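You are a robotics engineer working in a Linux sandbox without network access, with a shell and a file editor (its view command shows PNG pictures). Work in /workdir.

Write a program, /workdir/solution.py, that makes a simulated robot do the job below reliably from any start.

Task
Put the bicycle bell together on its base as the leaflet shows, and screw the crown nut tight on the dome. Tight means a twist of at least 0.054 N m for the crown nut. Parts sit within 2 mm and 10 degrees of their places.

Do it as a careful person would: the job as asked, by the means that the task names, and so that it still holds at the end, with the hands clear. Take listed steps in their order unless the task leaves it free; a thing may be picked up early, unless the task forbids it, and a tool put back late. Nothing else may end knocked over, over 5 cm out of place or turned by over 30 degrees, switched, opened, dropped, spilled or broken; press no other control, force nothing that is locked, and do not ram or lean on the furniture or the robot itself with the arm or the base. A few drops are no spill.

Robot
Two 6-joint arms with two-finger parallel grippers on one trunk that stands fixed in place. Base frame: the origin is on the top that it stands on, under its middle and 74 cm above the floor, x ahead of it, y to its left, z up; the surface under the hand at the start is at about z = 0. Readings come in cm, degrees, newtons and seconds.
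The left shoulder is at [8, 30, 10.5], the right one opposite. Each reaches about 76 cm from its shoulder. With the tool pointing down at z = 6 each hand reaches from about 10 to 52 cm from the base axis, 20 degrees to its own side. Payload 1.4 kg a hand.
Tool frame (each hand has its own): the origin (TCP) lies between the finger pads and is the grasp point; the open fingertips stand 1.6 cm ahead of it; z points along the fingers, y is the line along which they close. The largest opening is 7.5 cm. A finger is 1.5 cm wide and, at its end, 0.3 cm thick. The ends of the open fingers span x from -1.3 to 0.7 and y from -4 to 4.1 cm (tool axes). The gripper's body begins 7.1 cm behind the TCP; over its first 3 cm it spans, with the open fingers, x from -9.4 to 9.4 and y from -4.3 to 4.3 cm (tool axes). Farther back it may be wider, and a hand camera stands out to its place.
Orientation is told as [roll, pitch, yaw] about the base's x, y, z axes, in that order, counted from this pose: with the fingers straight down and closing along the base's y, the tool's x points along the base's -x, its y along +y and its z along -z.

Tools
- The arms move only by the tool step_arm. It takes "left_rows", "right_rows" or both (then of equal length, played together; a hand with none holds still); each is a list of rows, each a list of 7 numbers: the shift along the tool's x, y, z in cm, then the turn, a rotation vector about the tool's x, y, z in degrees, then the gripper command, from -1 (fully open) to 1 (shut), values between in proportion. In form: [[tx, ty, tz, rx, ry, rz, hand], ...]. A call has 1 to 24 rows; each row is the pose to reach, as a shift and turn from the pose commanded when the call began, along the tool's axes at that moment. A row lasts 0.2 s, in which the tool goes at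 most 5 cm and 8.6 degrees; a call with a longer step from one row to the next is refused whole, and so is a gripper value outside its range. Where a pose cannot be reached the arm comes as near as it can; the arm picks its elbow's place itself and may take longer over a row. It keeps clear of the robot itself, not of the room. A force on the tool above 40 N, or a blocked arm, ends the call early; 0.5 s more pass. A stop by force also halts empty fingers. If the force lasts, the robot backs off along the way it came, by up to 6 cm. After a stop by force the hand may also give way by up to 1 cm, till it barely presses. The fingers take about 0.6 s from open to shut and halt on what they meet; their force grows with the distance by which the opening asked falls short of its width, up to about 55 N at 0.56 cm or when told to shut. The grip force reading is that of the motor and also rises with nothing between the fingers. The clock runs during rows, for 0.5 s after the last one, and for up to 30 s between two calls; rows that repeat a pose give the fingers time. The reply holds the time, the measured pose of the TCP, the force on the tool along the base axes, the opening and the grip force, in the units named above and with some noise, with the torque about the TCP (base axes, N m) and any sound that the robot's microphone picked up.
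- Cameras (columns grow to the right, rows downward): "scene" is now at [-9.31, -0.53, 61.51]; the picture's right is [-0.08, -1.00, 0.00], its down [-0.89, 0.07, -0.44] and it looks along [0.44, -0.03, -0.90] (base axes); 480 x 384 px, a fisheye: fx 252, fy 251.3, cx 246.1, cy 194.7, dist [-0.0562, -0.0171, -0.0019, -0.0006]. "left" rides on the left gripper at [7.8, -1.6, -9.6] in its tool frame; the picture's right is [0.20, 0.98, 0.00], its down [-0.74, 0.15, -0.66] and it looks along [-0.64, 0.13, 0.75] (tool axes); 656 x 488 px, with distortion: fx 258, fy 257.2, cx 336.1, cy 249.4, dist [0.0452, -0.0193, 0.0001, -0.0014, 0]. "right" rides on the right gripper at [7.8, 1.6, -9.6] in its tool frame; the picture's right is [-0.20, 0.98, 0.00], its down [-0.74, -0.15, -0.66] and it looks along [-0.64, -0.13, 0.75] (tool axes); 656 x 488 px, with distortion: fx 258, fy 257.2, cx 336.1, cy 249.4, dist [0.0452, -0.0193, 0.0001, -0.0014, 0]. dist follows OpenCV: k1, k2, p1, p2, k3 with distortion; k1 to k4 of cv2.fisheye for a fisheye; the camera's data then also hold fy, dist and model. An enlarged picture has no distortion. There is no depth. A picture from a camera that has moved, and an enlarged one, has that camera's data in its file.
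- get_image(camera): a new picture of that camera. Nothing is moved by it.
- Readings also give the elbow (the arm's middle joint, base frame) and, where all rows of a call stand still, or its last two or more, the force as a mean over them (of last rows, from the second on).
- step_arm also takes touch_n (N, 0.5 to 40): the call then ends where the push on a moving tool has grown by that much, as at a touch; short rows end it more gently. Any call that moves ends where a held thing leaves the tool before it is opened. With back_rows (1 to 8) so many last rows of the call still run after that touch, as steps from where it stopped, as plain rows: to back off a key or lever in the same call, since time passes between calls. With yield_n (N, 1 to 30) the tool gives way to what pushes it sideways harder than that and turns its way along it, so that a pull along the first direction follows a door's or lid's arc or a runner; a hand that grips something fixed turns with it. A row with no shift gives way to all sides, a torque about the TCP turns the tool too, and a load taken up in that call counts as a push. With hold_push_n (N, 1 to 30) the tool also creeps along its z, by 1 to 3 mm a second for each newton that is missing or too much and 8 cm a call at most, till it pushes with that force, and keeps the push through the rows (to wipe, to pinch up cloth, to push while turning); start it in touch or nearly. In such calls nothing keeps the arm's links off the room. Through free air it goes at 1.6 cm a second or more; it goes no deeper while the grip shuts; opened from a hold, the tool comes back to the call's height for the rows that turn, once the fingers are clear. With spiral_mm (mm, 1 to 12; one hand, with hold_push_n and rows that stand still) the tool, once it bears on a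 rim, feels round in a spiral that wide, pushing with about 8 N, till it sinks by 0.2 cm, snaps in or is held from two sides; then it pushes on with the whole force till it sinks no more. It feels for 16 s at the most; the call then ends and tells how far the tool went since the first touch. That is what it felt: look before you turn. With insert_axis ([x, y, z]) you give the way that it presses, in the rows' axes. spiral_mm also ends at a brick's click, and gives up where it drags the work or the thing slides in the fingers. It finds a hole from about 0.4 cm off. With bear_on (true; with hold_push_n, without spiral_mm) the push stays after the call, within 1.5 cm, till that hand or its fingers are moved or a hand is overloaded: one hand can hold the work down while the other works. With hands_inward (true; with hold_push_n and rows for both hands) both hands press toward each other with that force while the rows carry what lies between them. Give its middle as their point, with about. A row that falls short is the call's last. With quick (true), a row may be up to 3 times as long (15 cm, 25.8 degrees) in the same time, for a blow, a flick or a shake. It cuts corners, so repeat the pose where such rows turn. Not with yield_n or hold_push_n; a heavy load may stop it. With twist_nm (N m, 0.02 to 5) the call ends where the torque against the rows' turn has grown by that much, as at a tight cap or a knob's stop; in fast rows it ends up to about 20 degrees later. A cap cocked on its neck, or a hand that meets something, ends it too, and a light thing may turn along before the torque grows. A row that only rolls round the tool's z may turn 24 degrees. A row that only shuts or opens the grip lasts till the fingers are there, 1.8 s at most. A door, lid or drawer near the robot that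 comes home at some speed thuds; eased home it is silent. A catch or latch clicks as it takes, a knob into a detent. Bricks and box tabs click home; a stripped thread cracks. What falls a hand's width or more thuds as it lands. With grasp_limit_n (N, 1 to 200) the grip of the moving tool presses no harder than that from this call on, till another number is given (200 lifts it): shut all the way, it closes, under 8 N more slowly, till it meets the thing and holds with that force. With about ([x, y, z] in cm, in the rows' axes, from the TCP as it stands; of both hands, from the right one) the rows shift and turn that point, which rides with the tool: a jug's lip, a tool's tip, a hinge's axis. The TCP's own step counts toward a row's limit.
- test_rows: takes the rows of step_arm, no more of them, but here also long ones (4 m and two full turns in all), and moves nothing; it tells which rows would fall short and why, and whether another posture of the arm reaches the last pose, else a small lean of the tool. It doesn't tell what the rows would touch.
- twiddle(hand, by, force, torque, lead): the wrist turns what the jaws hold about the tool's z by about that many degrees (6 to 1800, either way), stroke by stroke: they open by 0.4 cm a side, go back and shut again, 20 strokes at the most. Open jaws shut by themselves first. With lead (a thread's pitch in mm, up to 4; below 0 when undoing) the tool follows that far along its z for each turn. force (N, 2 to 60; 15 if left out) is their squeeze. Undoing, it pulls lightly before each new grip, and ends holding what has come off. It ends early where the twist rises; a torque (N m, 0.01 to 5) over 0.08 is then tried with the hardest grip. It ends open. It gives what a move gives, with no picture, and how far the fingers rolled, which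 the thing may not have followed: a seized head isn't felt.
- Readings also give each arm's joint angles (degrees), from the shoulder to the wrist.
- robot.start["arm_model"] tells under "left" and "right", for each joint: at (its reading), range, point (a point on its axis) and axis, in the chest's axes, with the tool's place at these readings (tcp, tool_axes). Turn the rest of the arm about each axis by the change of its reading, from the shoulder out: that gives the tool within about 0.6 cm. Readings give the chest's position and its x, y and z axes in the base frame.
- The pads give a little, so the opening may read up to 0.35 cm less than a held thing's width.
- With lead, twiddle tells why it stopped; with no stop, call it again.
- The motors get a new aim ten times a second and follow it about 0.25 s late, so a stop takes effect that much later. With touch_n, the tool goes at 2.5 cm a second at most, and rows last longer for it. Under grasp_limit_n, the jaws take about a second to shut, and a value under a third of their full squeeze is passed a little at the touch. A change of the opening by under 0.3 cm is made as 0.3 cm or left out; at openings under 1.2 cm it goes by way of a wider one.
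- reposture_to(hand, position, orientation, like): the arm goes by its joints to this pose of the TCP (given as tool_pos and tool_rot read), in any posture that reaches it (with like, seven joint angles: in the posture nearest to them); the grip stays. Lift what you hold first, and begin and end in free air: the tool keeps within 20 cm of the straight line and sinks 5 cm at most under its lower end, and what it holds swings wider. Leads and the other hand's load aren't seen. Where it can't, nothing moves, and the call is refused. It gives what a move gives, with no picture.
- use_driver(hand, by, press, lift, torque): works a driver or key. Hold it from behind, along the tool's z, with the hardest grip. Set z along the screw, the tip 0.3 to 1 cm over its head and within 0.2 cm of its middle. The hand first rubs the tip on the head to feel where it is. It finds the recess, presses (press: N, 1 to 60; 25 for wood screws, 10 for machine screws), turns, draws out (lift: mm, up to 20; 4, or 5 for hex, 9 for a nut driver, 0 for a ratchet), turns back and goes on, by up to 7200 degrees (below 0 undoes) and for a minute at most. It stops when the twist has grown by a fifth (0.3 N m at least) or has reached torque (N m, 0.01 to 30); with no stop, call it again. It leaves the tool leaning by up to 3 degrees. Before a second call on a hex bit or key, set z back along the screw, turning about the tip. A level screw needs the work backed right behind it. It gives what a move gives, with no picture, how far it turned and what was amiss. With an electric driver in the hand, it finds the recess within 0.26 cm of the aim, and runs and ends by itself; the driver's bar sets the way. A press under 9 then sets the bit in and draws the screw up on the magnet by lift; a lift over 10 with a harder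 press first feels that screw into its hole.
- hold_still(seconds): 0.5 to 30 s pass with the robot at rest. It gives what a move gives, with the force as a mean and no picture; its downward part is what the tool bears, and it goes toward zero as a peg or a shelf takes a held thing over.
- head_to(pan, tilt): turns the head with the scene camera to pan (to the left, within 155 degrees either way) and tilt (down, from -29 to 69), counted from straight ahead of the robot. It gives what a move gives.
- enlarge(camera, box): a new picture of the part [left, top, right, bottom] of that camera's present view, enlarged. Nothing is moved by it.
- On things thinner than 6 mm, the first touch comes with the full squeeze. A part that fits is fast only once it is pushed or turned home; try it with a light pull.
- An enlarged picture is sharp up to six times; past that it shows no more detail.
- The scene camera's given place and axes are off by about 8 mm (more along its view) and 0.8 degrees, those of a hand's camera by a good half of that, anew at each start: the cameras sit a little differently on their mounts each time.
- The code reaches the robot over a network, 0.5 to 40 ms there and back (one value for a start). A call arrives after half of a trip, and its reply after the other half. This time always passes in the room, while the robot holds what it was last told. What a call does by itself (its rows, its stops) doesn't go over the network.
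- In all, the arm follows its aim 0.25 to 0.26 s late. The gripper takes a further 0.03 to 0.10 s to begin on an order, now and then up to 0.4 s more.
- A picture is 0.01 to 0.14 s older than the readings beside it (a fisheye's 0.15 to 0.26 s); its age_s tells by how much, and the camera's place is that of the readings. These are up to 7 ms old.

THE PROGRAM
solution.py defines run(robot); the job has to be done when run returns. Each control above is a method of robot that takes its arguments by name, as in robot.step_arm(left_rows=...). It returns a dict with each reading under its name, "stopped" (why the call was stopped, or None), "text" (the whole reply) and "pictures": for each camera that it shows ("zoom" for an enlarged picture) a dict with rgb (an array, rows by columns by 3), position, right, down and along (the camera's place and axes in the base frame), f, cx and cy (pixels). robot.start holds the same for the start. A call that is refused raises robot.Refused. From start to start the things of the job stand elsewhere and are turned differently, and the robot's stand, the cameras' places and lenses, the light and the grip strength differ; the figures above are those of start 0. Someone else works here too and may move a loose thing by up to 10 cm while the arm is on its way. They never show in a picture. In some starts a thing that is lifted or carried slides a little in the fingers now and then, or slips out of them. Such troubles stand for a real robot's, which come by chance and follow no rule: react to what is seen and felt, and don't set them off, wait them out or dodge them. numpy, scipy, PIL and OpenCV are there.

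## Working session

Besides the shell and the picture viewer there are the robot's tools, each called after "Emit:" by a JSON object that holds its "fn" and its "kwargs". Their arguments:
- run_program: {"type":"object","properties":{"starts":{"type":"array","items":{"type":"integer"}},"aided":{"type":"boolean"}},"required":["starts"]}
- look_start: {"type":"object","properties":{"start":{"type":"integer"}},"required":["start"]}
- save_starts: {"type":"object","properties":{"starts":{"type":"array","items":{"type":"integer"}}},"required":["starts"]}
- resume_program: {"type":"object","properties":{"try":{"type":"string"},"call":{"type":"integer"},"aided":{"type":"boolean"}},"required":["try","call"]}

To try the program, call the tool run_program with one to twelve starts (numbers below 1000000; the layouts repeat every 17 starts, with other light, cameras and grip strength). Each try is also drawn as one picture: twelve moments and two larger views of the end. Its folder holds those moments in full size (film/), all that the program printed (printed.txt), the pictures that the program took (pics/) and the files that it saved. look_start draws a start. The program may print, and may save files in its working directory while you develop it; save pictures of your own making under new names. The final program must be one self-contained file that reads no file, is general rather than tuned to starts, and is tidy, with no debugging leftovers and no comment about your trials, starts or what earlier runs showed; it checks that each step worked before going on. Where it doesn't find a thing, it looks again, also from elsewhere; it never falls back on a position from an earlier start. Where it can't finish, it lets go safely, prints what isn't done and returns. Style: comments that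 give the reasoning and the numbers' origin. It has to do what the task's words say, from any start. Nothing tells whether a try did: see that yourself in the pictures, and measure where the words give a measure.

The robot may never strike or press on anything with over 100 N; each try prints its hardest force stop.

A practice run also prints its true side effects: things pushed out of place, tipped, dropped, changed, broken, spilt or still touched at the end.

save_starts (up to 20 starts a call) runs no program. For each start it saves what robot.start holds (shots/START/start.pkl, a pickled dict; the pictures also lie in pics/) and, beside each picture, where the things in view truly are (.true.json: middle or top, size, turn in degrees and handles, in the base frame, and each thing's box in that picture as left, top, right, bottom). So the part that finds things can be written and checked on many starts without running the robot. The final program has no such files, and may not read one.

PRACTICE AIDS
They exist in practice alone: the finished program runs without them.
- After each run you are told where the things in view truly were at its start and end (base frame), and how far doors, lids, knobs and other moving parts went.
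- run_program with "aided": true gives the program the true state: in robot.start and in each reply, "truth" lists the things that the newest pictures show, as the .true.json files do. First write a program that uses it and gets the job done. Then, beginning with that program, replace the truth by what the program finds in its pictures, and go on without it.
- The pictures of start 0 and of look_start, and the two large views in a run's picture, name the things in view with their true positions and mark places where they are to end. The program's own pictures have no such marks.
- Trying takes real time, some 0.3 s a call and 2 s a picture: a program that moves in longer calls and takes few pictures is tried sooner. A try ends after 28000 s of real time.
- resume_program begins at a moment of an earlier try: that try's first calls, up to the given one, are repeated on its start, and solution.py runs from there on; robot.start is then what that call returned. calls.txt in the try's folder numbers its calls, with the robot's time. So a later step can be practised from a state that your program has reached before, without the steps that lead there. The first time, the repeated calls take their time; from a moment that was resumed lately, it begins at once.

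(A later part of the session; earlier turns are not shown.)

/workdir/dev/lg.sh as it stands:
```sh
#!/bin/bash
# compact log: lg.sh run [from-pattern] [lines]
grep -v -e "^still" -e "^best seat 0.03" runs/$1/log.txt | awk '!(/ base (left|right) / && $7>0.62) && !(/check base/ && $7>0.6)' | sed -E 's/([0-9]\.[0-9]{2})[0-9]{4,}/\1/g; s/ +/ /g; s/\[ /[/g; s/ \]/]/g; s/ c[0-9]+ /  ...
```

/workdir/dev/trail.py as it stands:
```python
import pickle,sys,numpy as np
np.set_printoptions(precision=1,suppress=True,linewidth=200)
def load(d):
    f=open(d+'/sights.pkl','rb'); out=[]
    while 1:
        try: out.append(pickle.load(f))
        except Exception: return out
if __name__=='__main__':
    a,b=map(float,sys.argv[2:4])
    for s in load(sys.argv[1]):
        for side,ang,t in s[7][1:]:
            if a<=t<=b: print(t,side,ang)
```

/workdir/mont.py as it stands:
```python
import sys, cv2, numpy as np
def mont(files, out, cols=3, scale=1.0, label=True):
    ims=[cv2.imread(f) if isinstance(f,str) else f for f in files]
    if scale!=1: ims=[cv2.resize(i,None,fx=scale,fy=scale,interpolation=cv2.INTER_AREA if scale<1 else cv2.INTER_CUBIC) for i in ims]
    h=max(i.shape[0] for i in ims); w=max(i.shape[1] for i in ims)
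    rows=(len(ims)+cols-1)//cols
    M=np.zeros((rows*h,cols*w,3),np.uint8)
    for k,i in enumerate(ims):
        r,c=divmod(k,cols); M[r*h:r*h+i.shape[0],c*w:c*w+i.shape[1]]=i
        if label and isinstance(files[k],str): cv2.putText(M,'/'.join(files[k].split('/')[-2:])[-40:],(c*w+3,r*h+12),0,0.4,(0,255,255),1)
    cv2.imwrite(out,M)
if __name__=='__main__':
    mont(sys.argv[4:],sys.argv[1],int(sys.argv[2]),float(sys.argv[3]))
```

View /workdir/pics/m.png

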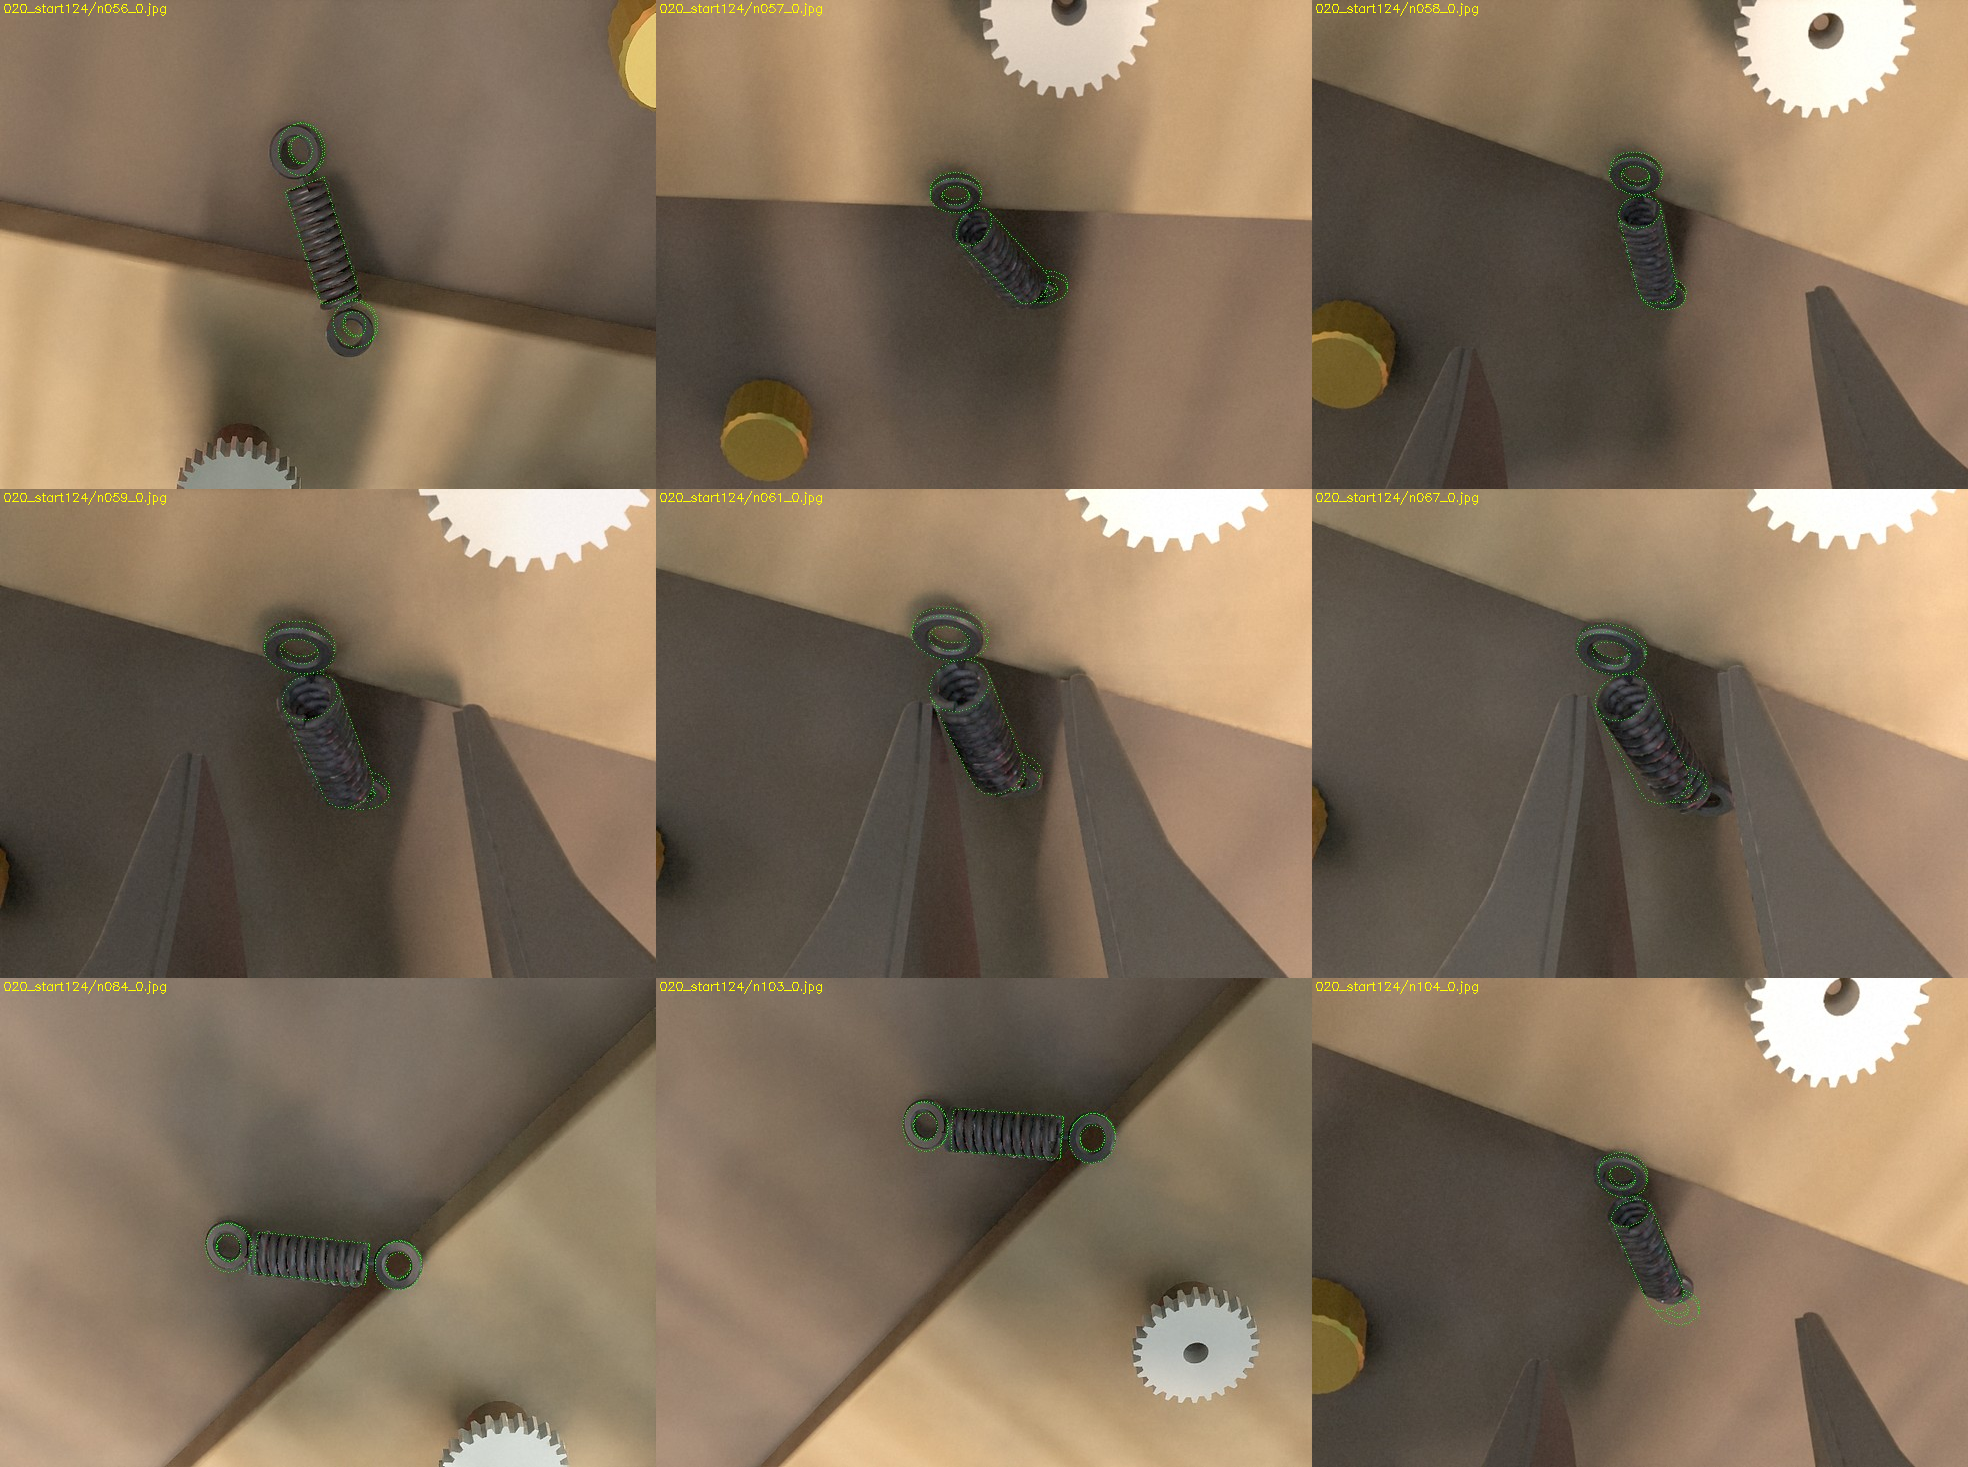

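```bash
cd /workdir && W=160 dev/lg.sh 020_start121 "FINAL thumb" 400 | grep -v "inspect lever spring -\?0\.[0-3]" | head -150
```

```text
FINAL thumb lever [0. 0.02 -0. -0.1 0.07 -0.09] 0.79
#57 t146 inspect lever spring 0.76 t12 sup 0.71 n 367 [0.02 -0.23 -0.14 -4.07 11.95 31.63]
PLAN lever spring left 1.92 [42.96 15.99 0.28] t12 [-12. 2. 32.] [-11. -10. 9.] [0.03 -0.03 0.13]
#58 t153 part lever spring sup 0.62 n 325 [-0.16 0.11 0.03 -2.04 1.38 4.33]
#59 t155 part lever spring sup 0.57 n 322 [-0.25 -0.01 0.15 -0.72 1.57 0.89]
#60 t162 part lever spring sup 0.59 n 322 [0.04 -0.02 -0.09 -1.27 0.08 -0.4]
#61 t168 part lever spring sup 0.61 n 318 [-0.08 0.06 -0. 0.06 0.58 -0.3]
#62 t175 part lever spring sup 0.60 n 317 [-0.01 0.02 0.01 1.38 0.67 -0.57]
#63 t182 part lever spring sup 0.60 n 317 [-0.24 0.01 0.18 -1.99 1.13 0.63]
grasped 0.52 0.58 [0.1 -0.36 0.11 -2.8 0.98 0.52]
#66 t193 watch lever spring sup 0.65 n 324 [0.19 -0.11 -0.21 -7.84 -0.27 1.94]
 at [-0.33 0.09 -3.4] 8.00 in hand [0.27 -0.02 -0.19 -7.78 -0.3 1.97] lag [0.12 -0. 0.06] [-1.9 1.3 -0.9] 0.52
TROUBLE lever spring the lever spring can't go in as it is held
lay down lever spring [19.65 0.01 2.06] 8.53e-07
#68 t223 inspect lever spring 0.97 t0 sup 0.81 n 369 [0.42 0.51 0.13 0. 0.02 -4.22]
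PLAN lever spring left 1.93 [20.4 0.8 0.02] t0 [-11. 0. -4.] [-11. 0. 9.] [0. -0.02 0.18]
#69 t234 part lever spring sup 0.07 n 303 [1.29 1.44 0.02 -0. -0. -0.04]
TROUBLE lever spring the lever spring isn't where it was seen
#71 t241 scan lever spring 0.98 sup 0.81 n 120 [-22.62 8.91 -7.08 8.61 1.26 172.64]
#72 t255 inspect lever spring 0.91 t0 sup 0.82 n 329 [0.05 -0.18 0.31 -0.05 -0. 173.07]
PLAN lever spring right 0.86 [10.97 2.25 0.03] t0 [-0. -15. 173.] TURN [0.03 0. 0.18]
TROUBLE lever spring the right hand has no free way
#74 t272 inspect lever spring 0.74 t1 sup 0.73 n 325 [1. 0.83 1.05 -1.9 -0.41 171.76]
PLAN lever spring right 0.92 [11.21 3.48 0.03] t1 [-0. -14. 172.] TURN [-0.25 0. 0.13]
#75 t274 part lever spring sup 0.63 n 320 [-0.25 -0. 0.39 0. 0. -0.3]
#76 t276 part lever spring sup 0.53 n 310 [0.06 -0.01 -0.14 0.02 0.04 -1.08]
#77 t283 part lever spring sup 0.55 n 306 [0.04 -0.01 0.08 -0.02 0.01 0.9]
#78 t290 part lever spring sup 0.56 n 305 [-0.02 0.01 -0.04 -0.01 0.05 0.32]
#79 t296 part lever spring sup 0.63 n 305 [-0.16 0.05 0.18 -0.01 0.02 0.]
#80 t303 part lever spring sup 0.55 n 305 [0.02 -0.01 -0.09 0. 0.04 -0.1]
#81 t310 part lever spring sup 0.55 n 305 [0.03 -0. -0. 0. 0.04 0.09]
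#82 t316 part lever spring sup 0.56 n 306 [0.06 0.01 -0.06 0. 0.04 -0.11]
#83 t323 part lever spring sup 0.54 n 305 [0.12 -0.07 -0.14 0.02 0.03 -0.73]
#84 t330 part lever spring sup 0.56 n 308 [0.11 -0.03 -0.04 -0. 0.03 0.23]
TROUBLE lever spring the fingers don't get around the lever spring
TROUBLE lever spring the right hand has no free way
#86 t351 inspect lever spring 0.84 t0 sup 0.75 n 352 [0.42 -0.42 0.49 0.02 -0. -7.61]
PLAN lever spring right 0.99 [11.48 3.61 0.03] t0 [-0. -15. 172.] TURN [0.03 0. 0.18]
TROUBLE lever spring the right hand has no free way
#89 t366 inspect lever spring 0.69 t0 sup 0.68 n 350 [-0.24 -1.15 0.1 -0. -0. 172.81]
PLAN lever spring right 0.99 [11.28 2.41 0.02] t0 [-0. -15. 173.] TURN [0.03 0. 0.18]
TROUBLE lever spring the right hand has no free way
#91 t381 inspect lever spring 0.86 t0 sup 0.76 n 368 [0.42 0.65 0.58 0.04 -0.01 172.26]
PLAN lever spring left 0.98 [11.77 3.41 0.02] t0 [0. 15. -8.] TURN [-0.03 0. 0.18]
#92 t392 part lever spring sup 0.82 n 361 [-0.54 -0.86 0.21 0. 0.03 0.43]
#93 t394 part lever spring sup 0.78 n 354 [-0.11 -0.04 0.09 -0. 0.03 -0.31]
#94 t401 part lever spring sup 0.77 n 353 [-0.01 -0.01 0.03 -0.01 0.04 -0.05]
grasped 0.55 0.58 [-0.02 0. -0.11 -0.19 -0.01 -0.09]
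lay down lever spring [20.41 0.16 1.96] 0.0
stopped ['time_s: 407.9', "left joints allow a turn about the tool's z of: [200.0, -40.0]", 'stopped in row 6 (left hand): the held thing left the tool; the com
TROUBLE lever spring the left hand was stopped on its way
#96 t415 scan lever spring 0.94 sup 0.81 n 132 [-13.95 6.39 -7.17 5.27 2.93 18.34]
#97 t428 inspect lever spring 0.90 t1 sup 0.80 n 328 [0.03 0.04 0.33 0.91 -0.54 19.87]
PLAN lever spring left 1.94 [19.75 -0.08 0.04] t1 [-10. -1. 20.] [-11. 0. 9.] [0. -0.02 0.18]
#98 t436 part lever spring sup 0.76 n 341 [0.22 0.09 0.05 -0. 0.05 -0.53]
#99 t438 part lever spring sup 0.74 n 331 [0.05 -0.01 -0.02 0.01 0.06 -0.04]
#100 t444 part lever spring sup 0.73 n 331 [-0.09 0.01 -0.04 0.01 0.06 -0.1]
grasped 0.52 0.58 [-0.03 -0.21 0. -0.43 -0.4 0.03]
#103 t456 watch lever spring sup 0.74 n 341 [0.03 0.01 0.11 -5.92 0.36 0.17]
 at [-0.06 0. -3.74] 5.77 in hand [-0.05 -0.01 0.15 -5.96 0.49 0.02] lag [0.03 -0.02 0.09] [-1.3 0.8 -1.5] 0.52
#106 t459 watch lever spring sup 0.74 n 346 [0.1 0.02 -0.02 -0.26 0.04 0.26]
 at [-0.03 0.04 -1.93] 0.35 in hand [0. -0. -0.01 -0.23 0.11 0.1] lag [-0.03 -0.04 0.06] [-1.7 2. -1.1] 0.52
#109 t466 watch lever spring sup 0.79 n 347 [-0.07 -0.05 -0.05 0.21 -0.01 0.01]
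 at [0.04 0.06 -0.6] 0.31 in hand [0. -0. -0. 0.14 -0.05 0.03] lag [-0.01 -0.03 -0.01] [-0.5 0. -0.1] 0.52
#112 t470 watch lever spring sup 0.77 n 348 [-0.04 -0.04 -0.01 -0.37 -0.14 -0.11]
 at [0.05 0.04 -0.61] 0.09 in hand [-0. 0. 0. -0.38 -0.16 -0.03] lag [-0.04 -0.05 -0.04] [1.2 -1.6 0.1] 0.52
#115 t476 watch lever spring sup 0.79 n 348 [0.01 -0.01 0.02 0.45 0.03 -0.17]
 at [-0. -0.02 -0.53] 0.55 in hand [0. -0. -0. 0.5 0.04 -0.14] lag [-0.05 -0.03 -0.06] [0.3 -0.9 0.6] 0.52
#118 t478 watch lever spring sup 0.73 n 316 [-0.05 -0.01 -0.02 -0.82 0.16 0.04]
 at [-0.02 -0.01 -0.23] 0.38 in hand [-0. 0. -0. -0.83 0.12 0.06] lag [0.01 -0.01 -0.] [1.1 -1.2 0.4] 0.52
best seat 0.15 0.08 0.45
#121 t479 watch lever spring sup 0.76 n 305 [0.03 0.01 -0. -0.27 -0.23 0.08]
 at [0.02 -0.05 -0.03] 0.45 in hand [0. 0. 0. -0.25 -0.18 0.09] lag [-0.04 0. -0.06] [1.1 -1.2 0.5] 0.52
#124 t483 watch lever spring sup 0.80 n 444 [0.04 -0.01 0.02 0.3 0.06 -0.37]
FINAL lever spring [0.04 -0.01 0.02 0.3 0.06 -0.37] 0.80
#125 t483 watch thumb lever sup 0.75 n 408 [-0. -0.01 0.02 0.29 -0.05 -0.02]
EARLIER thumb lever [-0. 0.01 0.01 0.18 0.02 -0.11] 0.75
#128 t498 inspect double gear 1.67 t0 sup 0.85 n 298 [-0.1 -0.19 -0.14 0. 0. 7.47]
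PLAN double gear right 3.2 [32.75 7.34 1.53] t0 [-0. -0. 160.] [0. 0. -69.] [0. 0. 0.25]
#129 t513 part double gear sup 0.85 n 299 [0.08 -0.35 0.24 -0.02 -0.07 0.09]
#130 t515 part double gear sup 0.85 n 292 [-0.09 0.04 0.14 -0.02 -0.08 0.04]
#131 t519 part double gear sup 0.83 n 291 [-0.03 0.05 0.13 -0.05 -0.06 0.11]
grasped 1.68 1.8 [0. 0.04 0.06 -0.02 -0.29 0.14]
#134 t536 watch double gear sup 0.71 n 426 [-0.19 0.27 0.15 0.14 -0.21 0.]
 at [-0.05 -0.2 -3.95] 0.33 in hand [-0.17 -0. 0.27 -0.32 -0.02 0.08] lag [-0.13 -0.08 0.] [0. 0.1 0.9] 1.68
stopped ['time_s: 538.8', 'right hand out of reach, approached as far as the arm can: row 6 (row 6: joint 6 at its end (1 is at the shoulder); short by 0.1 cm a
stopped ['time_s: 539.5', 'right hand out of reach, approached as far as the arm can: row 1 (row 1: joint 6 at its end (1 is at the shoulder); short by 0.1 cm a
stopped ['time_s: 540.3', 'right hand out of reach, approached as far as the arm can: row 1 (row 1: joint 6 at its end (1 is at the shoulder); short by 0.1 cm a
stopped ['time_s: 541.0', 'right hand out of reach, approached as far as the arm can: row 1 (row 1: joint 6 at its end (1 is at the shoulder); short by 0.1 cm a
stopped ['time_s: 541.8', 'right hand out of reach, approached as far as the arm can: row 1 (row 1: joint 6 at its end (1 is at the shoulder); short by 0.1 cm a
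stopped ['time_s: 542.5', 'right hand out of reach, approached as far as the arm can: row 1 (row 1: joint 6 at its end (1 is at the shoulder); short by 0.1 cm a
stopped ['time_s: 543.2', 'right hand out of reach, approached as far as the arm can: row 1 (row 1: joint 6 at its end (1 is at the shoulder); short by 0.1 cm a
#137 t543 watch double gear sup 0.72 n 400 [-0.05 0.16 -0.06 0.96 0.62 -0.]
 at [-0.53 0.48 -3.83] 1.40 in hand [-0.01 0.01 -0. 0.65 0.56 -0.08] lag [0. 0. 0.] [1.4 1.5 0.9] 1.68
stopped ['time_s: 544.5', 'right hand out of reach, approached as far as the arm can: row 1 (row 1: joint 6 at its end (1 is at the shoulder); short by 0.1 cm a
stopped ['time_s: 545.3', 'right hand out of reach, approached as far as the arm can: row 1 (row 1: joint 6 at its end (1 is at the shoulder); short by 0.2 cm a
stopped ['time_s: 546.0', 'right hand out of reach, approached as far as the arm can: row 1 (row 1: joint 6 at its end (1 is at the shoulder); short by 0.1 cm a
stopped ['time_s: 546.8', 'right hand out of reach, approached as far as the arm can: row 1 (row 1: joint 6 at its end (1 is at the shoulder); short by 0.1 cm a
stopped ['time_s: 547.5', 'right hand out of reach, approached as far as the arm can: row 1 (row 1: joint 6 at its end (1 is at the shoulder); short by 0.2 cm a
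stopped ['time_s: 548.3', 'right hand out of reach, approached as far as the arm can: row 1 (row 1: joint 6 at its end (1 is at the shoulder); short by 0.1 cm a
stopped ['time_s: 549.0', 'right hand out of reach, approached as far as the arm can: row 1 (row 1: joint 6 at its end (1 is at the shoulder); short by 0.1 cm a
#140 t549 watch double gear sup 0.71 n 370 [-0.02 0.01 -0. -0.45 -0.81 0.]
 at [-0.95 1.14 -3.95] 0.71 in hand [0.01 -0.01 0.01 -0.59 -0.86 -0.09] lag [0. 0. 0.] [-1.2 0.8 -0.3] 1.68
stopped ['time_s: 550.4', 'right hand out of reach, approached as far as the arm can: row 1 (row 1: joint 6 at its end (1 is at the shoulder); short by 0.1 cm a
stopped ['time_s: 551.1', 'right hand out of reach, approached as far as the arm can: row 1 (row 1: joint 6 at its end (1 is at the shoulder); short by 0.2 cm a
stopped ['time_s: 551.9', 'right hand out of reach, approached as far as the arm can: row 1 (row 1: joint 6 at its end (1 is at the shoulder); short by 0.2 cm a
stopped ['time_s: 552.6', 'right hand out of reach, approached as far as the arm can: row 1 (row 1: joint 6 at its end (1 is at the shoulder); short by 0.1 cm a
stopped ['time_s: 553.4', 'right hand out of reach, approached as far as the arm can: row 1 (row 1: joint 6 at its end (1 is at the shoulder); short by 0.2 cm a
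stopped ['time_s: 554.1', 'right hand out of reach, approached as far as the arm can: row 1 (row 1: joint 6 at its end (1 is at the shoulder); short by 0.1 cm a
stopped ['time_s: 554.9', 'right hand out of reach, approached as far as the arm can: row 1 (row 1: joint 6 at its end (1 is at the shoulder); short by 0.2 cm a
#143 t555 watch double gear sup 0.72 n 403 [-0.01 0.04 -0.04 0.04 0.02 0.]
 at [-1.28 1.87 -3.88] 1.60 in hand [-0. 0. -0.01 -0.01 0.06 -0.04] lag [0. 0. 0.] [1.2 -0.4 0.4] 1.68
stopped ['time_s: 556.2', 'right hand out of reach, approached as far as the arm can: row 1 (row 1: joint 6 at its end (1 is at the shoulder); short by 0.1 cm a
stopped ['time_s: 557.0', 'right hand out of reach, approached as far as the arm can: row 1 (row 1: joint 6 at its end (1 is at the shoulder); short by 0.2 cm a
stopped ['time_s: 557.7', 'right hand out of reach, approached as far as the arm can: row 1 (row 1: joint 6 at its end (1 is at the shoulder); short by 0.2 cm a
stopped ['time_s: 558.6', 'right hand out of reach, approached as far as the arm can: row 1 (row 1: joint 6 at its end (1 is at the shoulder); short by 0.2 cm a
stopped ['time_s: 559.4', 'right hand out of reach, approached as far as the arm can: row 1 (row 1: joint 6 at its end (1 is at the shoulder); short by 0.2 cm a
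stopped ['time_s: 560.1', 'right hand out of reach, approached as far as the arm can: row 1 (row 1: joint 6 at its end (1 is at the shoulder); short by 0.2 cm a
stopped ['time_s: 560.9', 'right hand out of reach, approached as far as the arm can: row 1 (row 1: joint 6 at its end (1 is at the shoulder); short by 0.2 cm a
#146 t561 watch double gear sup 0.71 n 447 [-0.02 0. -0. -0.09 -0.09 -0.]
 at [-1.61 2.58 -3.95] 2.25 in hand [0.01 -0.01 -0. -0.17 -0.14 -0.06] lag [0. 0. 0.] [0.3 0. -0.6] 1.68
stopped ['time_s: 562.2', 'right hand out of reach, approached as far as the arm can: row 1 (row 1: joint 6 at its end (1 is at the shoulder); short by 0.2 cm a
stopped ['time_s: 563.0', 'right hand out of reach, approached as far as the arm can: row 1 (row 1: joint 6 at its end (1 is at the shoulder); short by 0.2 cm a
stopped ['time_s: 563.8', 'right hand out of reach, approached as far as the arm can: row 1 (row 1: joint 6 at its end (1 is at the shoulder); short by 0.2 cm a
stopped ['time_s: 564.5', 'right hand out of reach, approached as far as the arm can: row 1 (row 1: joint 6 at its end (1 is at the shoulder); short by 0.2 cm a
stopped ['time_s: 565.2', 'right hand out of reach, approached as far as the arm can: row 1 (row 1: joint 6 at its end (1 is at the shoulder); short by 0.2 cm a
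stopped ['time_s: 566.0', 'right hand out of reach, approached as far as the arm can: row 1 (row 1: joint 6 at its end (1 is at the shoulder); short by 0.2 cm a
stopped ['time_s: 566.7', 'right hand out of reach, approached as far as the arm can: row 1 (row 1: joint 6 at its end (1 is at the shoulder); short by 0.2 cm a
#149 t567 watch double gear sup 0.73 n 155 [0.01 0.09 -0.04 0.21 -0.05 -0.]
 at [-1.98 3.4 -3.9] 2.75 in hand [0.06 0.05 -0.01 0.11 -0.09 -0.07] lag [0. 0. 0.] [0.8 -0.1 -0.2] 1.68
stopped ['time_s: 567.9', 'right hand out of reach, approached as far as the arm can: row 1 (row 1: joint 6 at its end (1 is at the shoulder); short by 0.2 cm a
stopped ['time_s: 568.7', 'right hand out of reach, approached as far as the arm can: row 1 (row 1: joint 6 at its end (1 is at the shoulder); short by 0.2 cm a
stopped ['time_s: 569.4', 'right hand out of reach, approached as far as the arm can: row 1 (row 1: joint 6 at its end (1 is at the shoulder); short by 0.2 cm a
stopped ['time_s: 570.2', 'right hand out of reach, approached as far as the arm can: row 1 (row 1: joint 6 at its end (1 is at the shoulder); short by 0.2 cm a
stopped ['time_s: 570.9', 'right hand out of reach, approached as far as the arm can: row 1 (row 1: joint 6 at its end (1 is at the shoulder); short by 0.2 cm a
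stopped ['time_s: 571.6', 'right hand out of reach, approached as far as the arm can: row 1 (row 1: joint 6 at its end (1 is at the shoulder); short by 0.2 cm a
stopped ['time_s: 572.4', 'right hand out of reach, approached as far as the arm can: row 1 (row 1: joint 6 at its end (1 is at the shoulder); short by 0.2 cm a
#152 t572 watch double gear sup 0.73 n 154 [-0.03 0.05 0.02 -0.14 -0.08 0.]
 at [-2.32 4.14 -3.99] 3.75 in hand [-0.03 -0.02 0.01 -0.2 -0.08 0.04] lag [0. 0. 0.] [0.9 0.3 0.1] 1.68
stopped ['time_s: 573.6', 'right hand out of reach, approached as far as the arm can: row 1 (row 1: joint 6 at its end (1 is at the shoulder); short by 0.2 cm a
stopped ['time_s: 574.3', 'right hand out of reach, approached as far as the arm can: row 1 (row 1: joint 6 at its end (1 is at the shoulder); short by 0.2 cm a
stopped ['time_s: 575.1', 'right hand out of reach, approached as far as the arm can: row 1 (row 1: joint 6 at its end (1 is at the shoulder); short by 0.2 cm a
stopped ['time_s: 575.8', 'right hand out of reach, approached as far as the arm can: row 1 (row 1: joint 6 at its end (1 is at the shoulder); short by 0.2 cm a
stopped ['time_s: 576.6', 'right hand out of reach, approached as far as the arm can: row 1 (row 1: joint 6 at its end (1 is at the shoulder); short by 0.2 cm a
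stopped ['time_s: 577.3', 'right hand out of reach, approached as far as the arm can: row 1 (row 1: joint 6 at its end (1 is at the shoulder); short by 0.2 cm a
stopped ['time_s: 578.0', 'right hand out of reach, approached as far as the arm can: row 1 (row 1: joint 6 at its end (1 is at the shoulder); short by 0.2 cm a
#155 t578 watch double gear sup 0.74 n 155 [-0.02 0.03 0.02 0.49 0.25 -0.]
 at [-2.61 4.84 -3.96] 4.42 in hand [-0.01 0. 0.06 0.45 0.24 0.01] lag [0. 0. 0.] [0.8 1.6 -0.3] 1.68
stopped ['time_s: 579.2', 'right hand out of reach, approached as far as the arm can: row 1 (row 1: joint 6 at its end (1 is at the shoulder); short by 0.3 cm a
stopped ['time_s: 579.9', 'right hand out of reach, approached as far as the arm can: row 1 (row 1: joint 6 at its end (1 is at the shoulder); short by 0.3 cm a
```

```bash
cd /workdir && grep -m2 "joint 6" runs/020_start121/log.txt; grep "held thing left" runs/020_start*/log.txt; grep -h SOUND runs/020_start*/log.txt | sort | uniq -c; python3 dev/trail.py runs/020_start121 519 546;  grep -h "^stopped" runs/020_start*/log.txt | grep -o "(row [0-9]*: [^;(]*" | cut -d: -f2 | sort | uniq -c
```

```text
stopped ['time_s: 538.8', 'right hand out of reach, approached as far as the arm can: row 6 (row 6: joint 6 at its end (1 is at the shoulder); short by 0.1 cm and 4.0 degrees)', "right joints allow a turn about the tool's z of: [0.0, -240.0]"]
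stopped ['time_s: 539.5', 'right hand out of reach, approached as far as the arm can: row 1 (row 1: joint 6 at its end (1 is at the shoulder); short by 0.1 cm and 4.0 degrees)', "right joints allow a turn about the tool's z of: [0.0, -240.0]"]
runs/020_start121/log.txt:stopped ['time_s: 407.9', "left joints allow a turn about the tool's z of: [200.0, -40.0]", 'stopped in row 6 (left hand): the held thing left the tool; the commanded pose is now the measured one']
runs/020_start121/log.txt:stopped ['time_s: 709.3', "right joints allow a turn about the tool's z of: [60.0, -180.0]", 'stopped in row 4 (right hand): the held thing left the tool; the commanded pose is now the measured one']
runs/020_start130/log.txt:stopped ['time_s: 710.8', "left joints allow a turn about the tool's z of: [220.0, -20.0]", 'stopped in row 5 (left hand): the held thing left the tool; the commanded pose is now the measured one']
runs/020_start132/log.txt:stopped ['time_s: 1158.2', "right joints allow a turn about the tool's z of: [100.0, -140.0]", 'stopped in row 21 (right hand): the held thing left the tool; the commanded pose is now the measured one']
520.6 right [  58.8   43.1   66.4   74.3   90.9 -102.5]
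522.0 right [  58.8   42.6   63.8   77.3   90.8 -102.6]
527.6 right [44.1 26.1 70.3 83.6 90.7 -0.2]
532.6 right [29.7 18.1 83.7 81.8 90.  96.8]
535.8 left [ 47.6 -15.3 115.8  57.9  85.  -13.2]
538.8 right [ 30.2  14.9  88.1  80.4  89.9 116.5]
539.5 right [ 30.1  14.8  88.1  80.5  89.9 116.4]
540.3 right [ 29.9  14.8  88.4  80.4  89.8 116.4]
541.0 right [ 29.6  14.8  88.3  80.3  89.5 116.5]
541.8 right [ 29.3  14.7  88.4  80.3  89.6 116.6]
542.5 right [ 29.1  14.7  88.4  80.4  89.5 116.5]
543.2 right [ 28.8  14.4  89.   80.   89.2 116.5]
544.5 right [ 28.6  14.4  88.9  80.   89.2 116.5]
545.3 right [ 28.5  14.5  88.8  80.1  89.2 116.5]
546.0 right [ 28.3  14.4  88.8  80.1  89.2 116.6]
     22  joint 4 at its end 
    797  joint 6 at its end 
      8  the arm would meet the other arm
      6  the arm would meet the robot's body
```

```bash
cd /workdir && python3 -c "
from mont import mont
r='runs/020_start121/'
mont([r+f'n{n:03d}_0.jpg' for n in (57,58,63,68,69,76)],'pics/m.png',3)"; ls runs/020_start121/n066*; W=160 dev/lg.sh 020_start121 "#155" 900 | grep -v "^stopped.*joint 6" | grep -v -e "^ at" -e "watch double gear sup 0.[67]" | head -40 
```

```text
runs/020_start121/n066.pkl
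runs/020_start121/n066_0.jpg
runs/020_start121/n066_1.jpg
#195 t646 base right sup 0.59 n 171 [-0.13 0.05 -0.23 -0.83 0.17 0.17]
TROUBLE double gear the base is out of the right camera's view
lay down double gear [20.15 -0.06 1.76] 0.0
#205 t695 inspect double gear 1.70 t0 sup 0.86 n 294 [0.38 0.28 -0.38 0.03 0.04 -0.74]
PLAN double gear right 3.21 [20.31 0.29 0.03] t0 [0. 0. -1.] [0. 0. -69.] [0. 0. 0.25]
#206 t701 part double gear sup 0.85 n 298 [-0.09 -0.24 0.05 0.02 0.02 0.06]
#207 t704 part double gear sup 0.85 n 292 [-0.05 -0.05 0.03 0.02 0.03 0.04]
#208 t706 part double gear sup 0.85 n 291 [-0.03 -0.01 0.05 0.03 0.04 0.08]
grasped 1.68 1.8 [0.01 -0.02 -0. -0.19 -0.17 0.05]
stopped ['time_s: 709.3', "right joints allow a turn about the tool's z of: [60.0, -180.0]", 'stopped in row 4 (right hand): the held thing left the tool; the c
TROUBLE double gear the right hand was stopped as it rose
#210 t717 scan double gear 1.22 sup 0.72 n 197 [-13.65 6.34 -7.18 -0.06 -2.3 7.87]
#212 t726 inspect double gear 1.70 t0 sup 0.86 n 295 [-0.04 0.01 -0.01 0.02 -0. 8.54]
PLAN double gear right 3.22 [20.09 0.08 0.03] t0 [0. -0. 9.] [0. 0. -69.] [0. 0. 0.25]
#213 t730 part double gear sup 0.86 n 300 [-0.01 -0.14 0.04 0.02 0.01 -0.]
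#214 t731 part double gear sup 0.85 n 292 [-0.06 -0.01 0.03 0.04 0.04 0.07]
#215 t738 part double gear sup 0.83 n 293 [0.04 0. 0.03 0.04 0.04 -0.13]
grasped 1.71 1.8 [0.08 -0.12 0.01 -0.31 -0.15 0.13]
#282 t862 base right sup 0.59 n 165 [-0.14 0.03 -0.19 -0.86 -0. 0.15]
TROUBLE double gear the base is out of the right camera's view
lay down double gear [20.2 0.08 1.8] 0.0
#292 t908 base left sup 0.21 n 36 [-0.44 -0.5 0.01 -0.02 -0.02 0.29]
#293 t908 inspect double gear 1.81 t0 sup 0.89 n 293 [-0.13 0.14 -0.3 -0.03 0.05 0.93]
PLAN double gear right 3.21 [19.81 0.2 0.01] t0 [0. 0. 112.] [0. 0. -69.] [0. 0. 0.25]
#294 t924 part double gear sup 0.86 n 301 [-0. -0.37 0.07 0.02 -0.03 0.06]
#295 t927 part double gear sup 0.89 n 289 [-0.01 0.07 0.06 0.05 -0.05 0.06]
#296 t934 part double gear sup 0.86 n 291 [0.02 0.09 0.05 0.04 -0.05 0.25]
#297 t937 part double gear sup 0.86 n 293 [-0.01 0.05 0.07 0.03 -0.05 0.31]
grasped 1.68 1.8 [0.06 -0.03 -0. 0.13 -0.39 0.13]
#369 t1072 watch double gear sup 0.82 n 103 [-0.11 -0.08 -0.01 -0.5 -0.38 -0.]
#370 t1078 base right sup 0.59 n 167 [-0.1 0.05 -0.15 -0.61 0.14 0.21]
TROUBLE double gear the base is out of the right camera's view
lay down double gear [20.23 0.1 1.8] 8.53e-07
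#377 t1112 inspect double gear 1.87 t0 sup 0.88 n 272 [-0.18 0.29 -0.37 -0.04 0.01 0.69]
PLAN double gear right 3.2 [19.81 0.41 0.02] t0 [-0. 0. 1.] [0. 0. -69.] [0. 0. 0.25]
#378 t1126 part double gear sup 0.86 n 299 [0.36 -0.22 -0.04 0.01 0.02 0.05]
#379 t1128 part double gear sup 0.84 n 292 [-0.08 -0.02 0.06 0.04 0.04 0.07]
#380 t1135 part double gear sup 0.83 n 294 [-0.06 0.03 0.04 0.04 0.05 0.17]
grasped 1.68 1.8 [-0.1 -0.12 -0. -0.07 -0.16 -0.03]
TROUBLE double gear the base is out of the right camera's view
```

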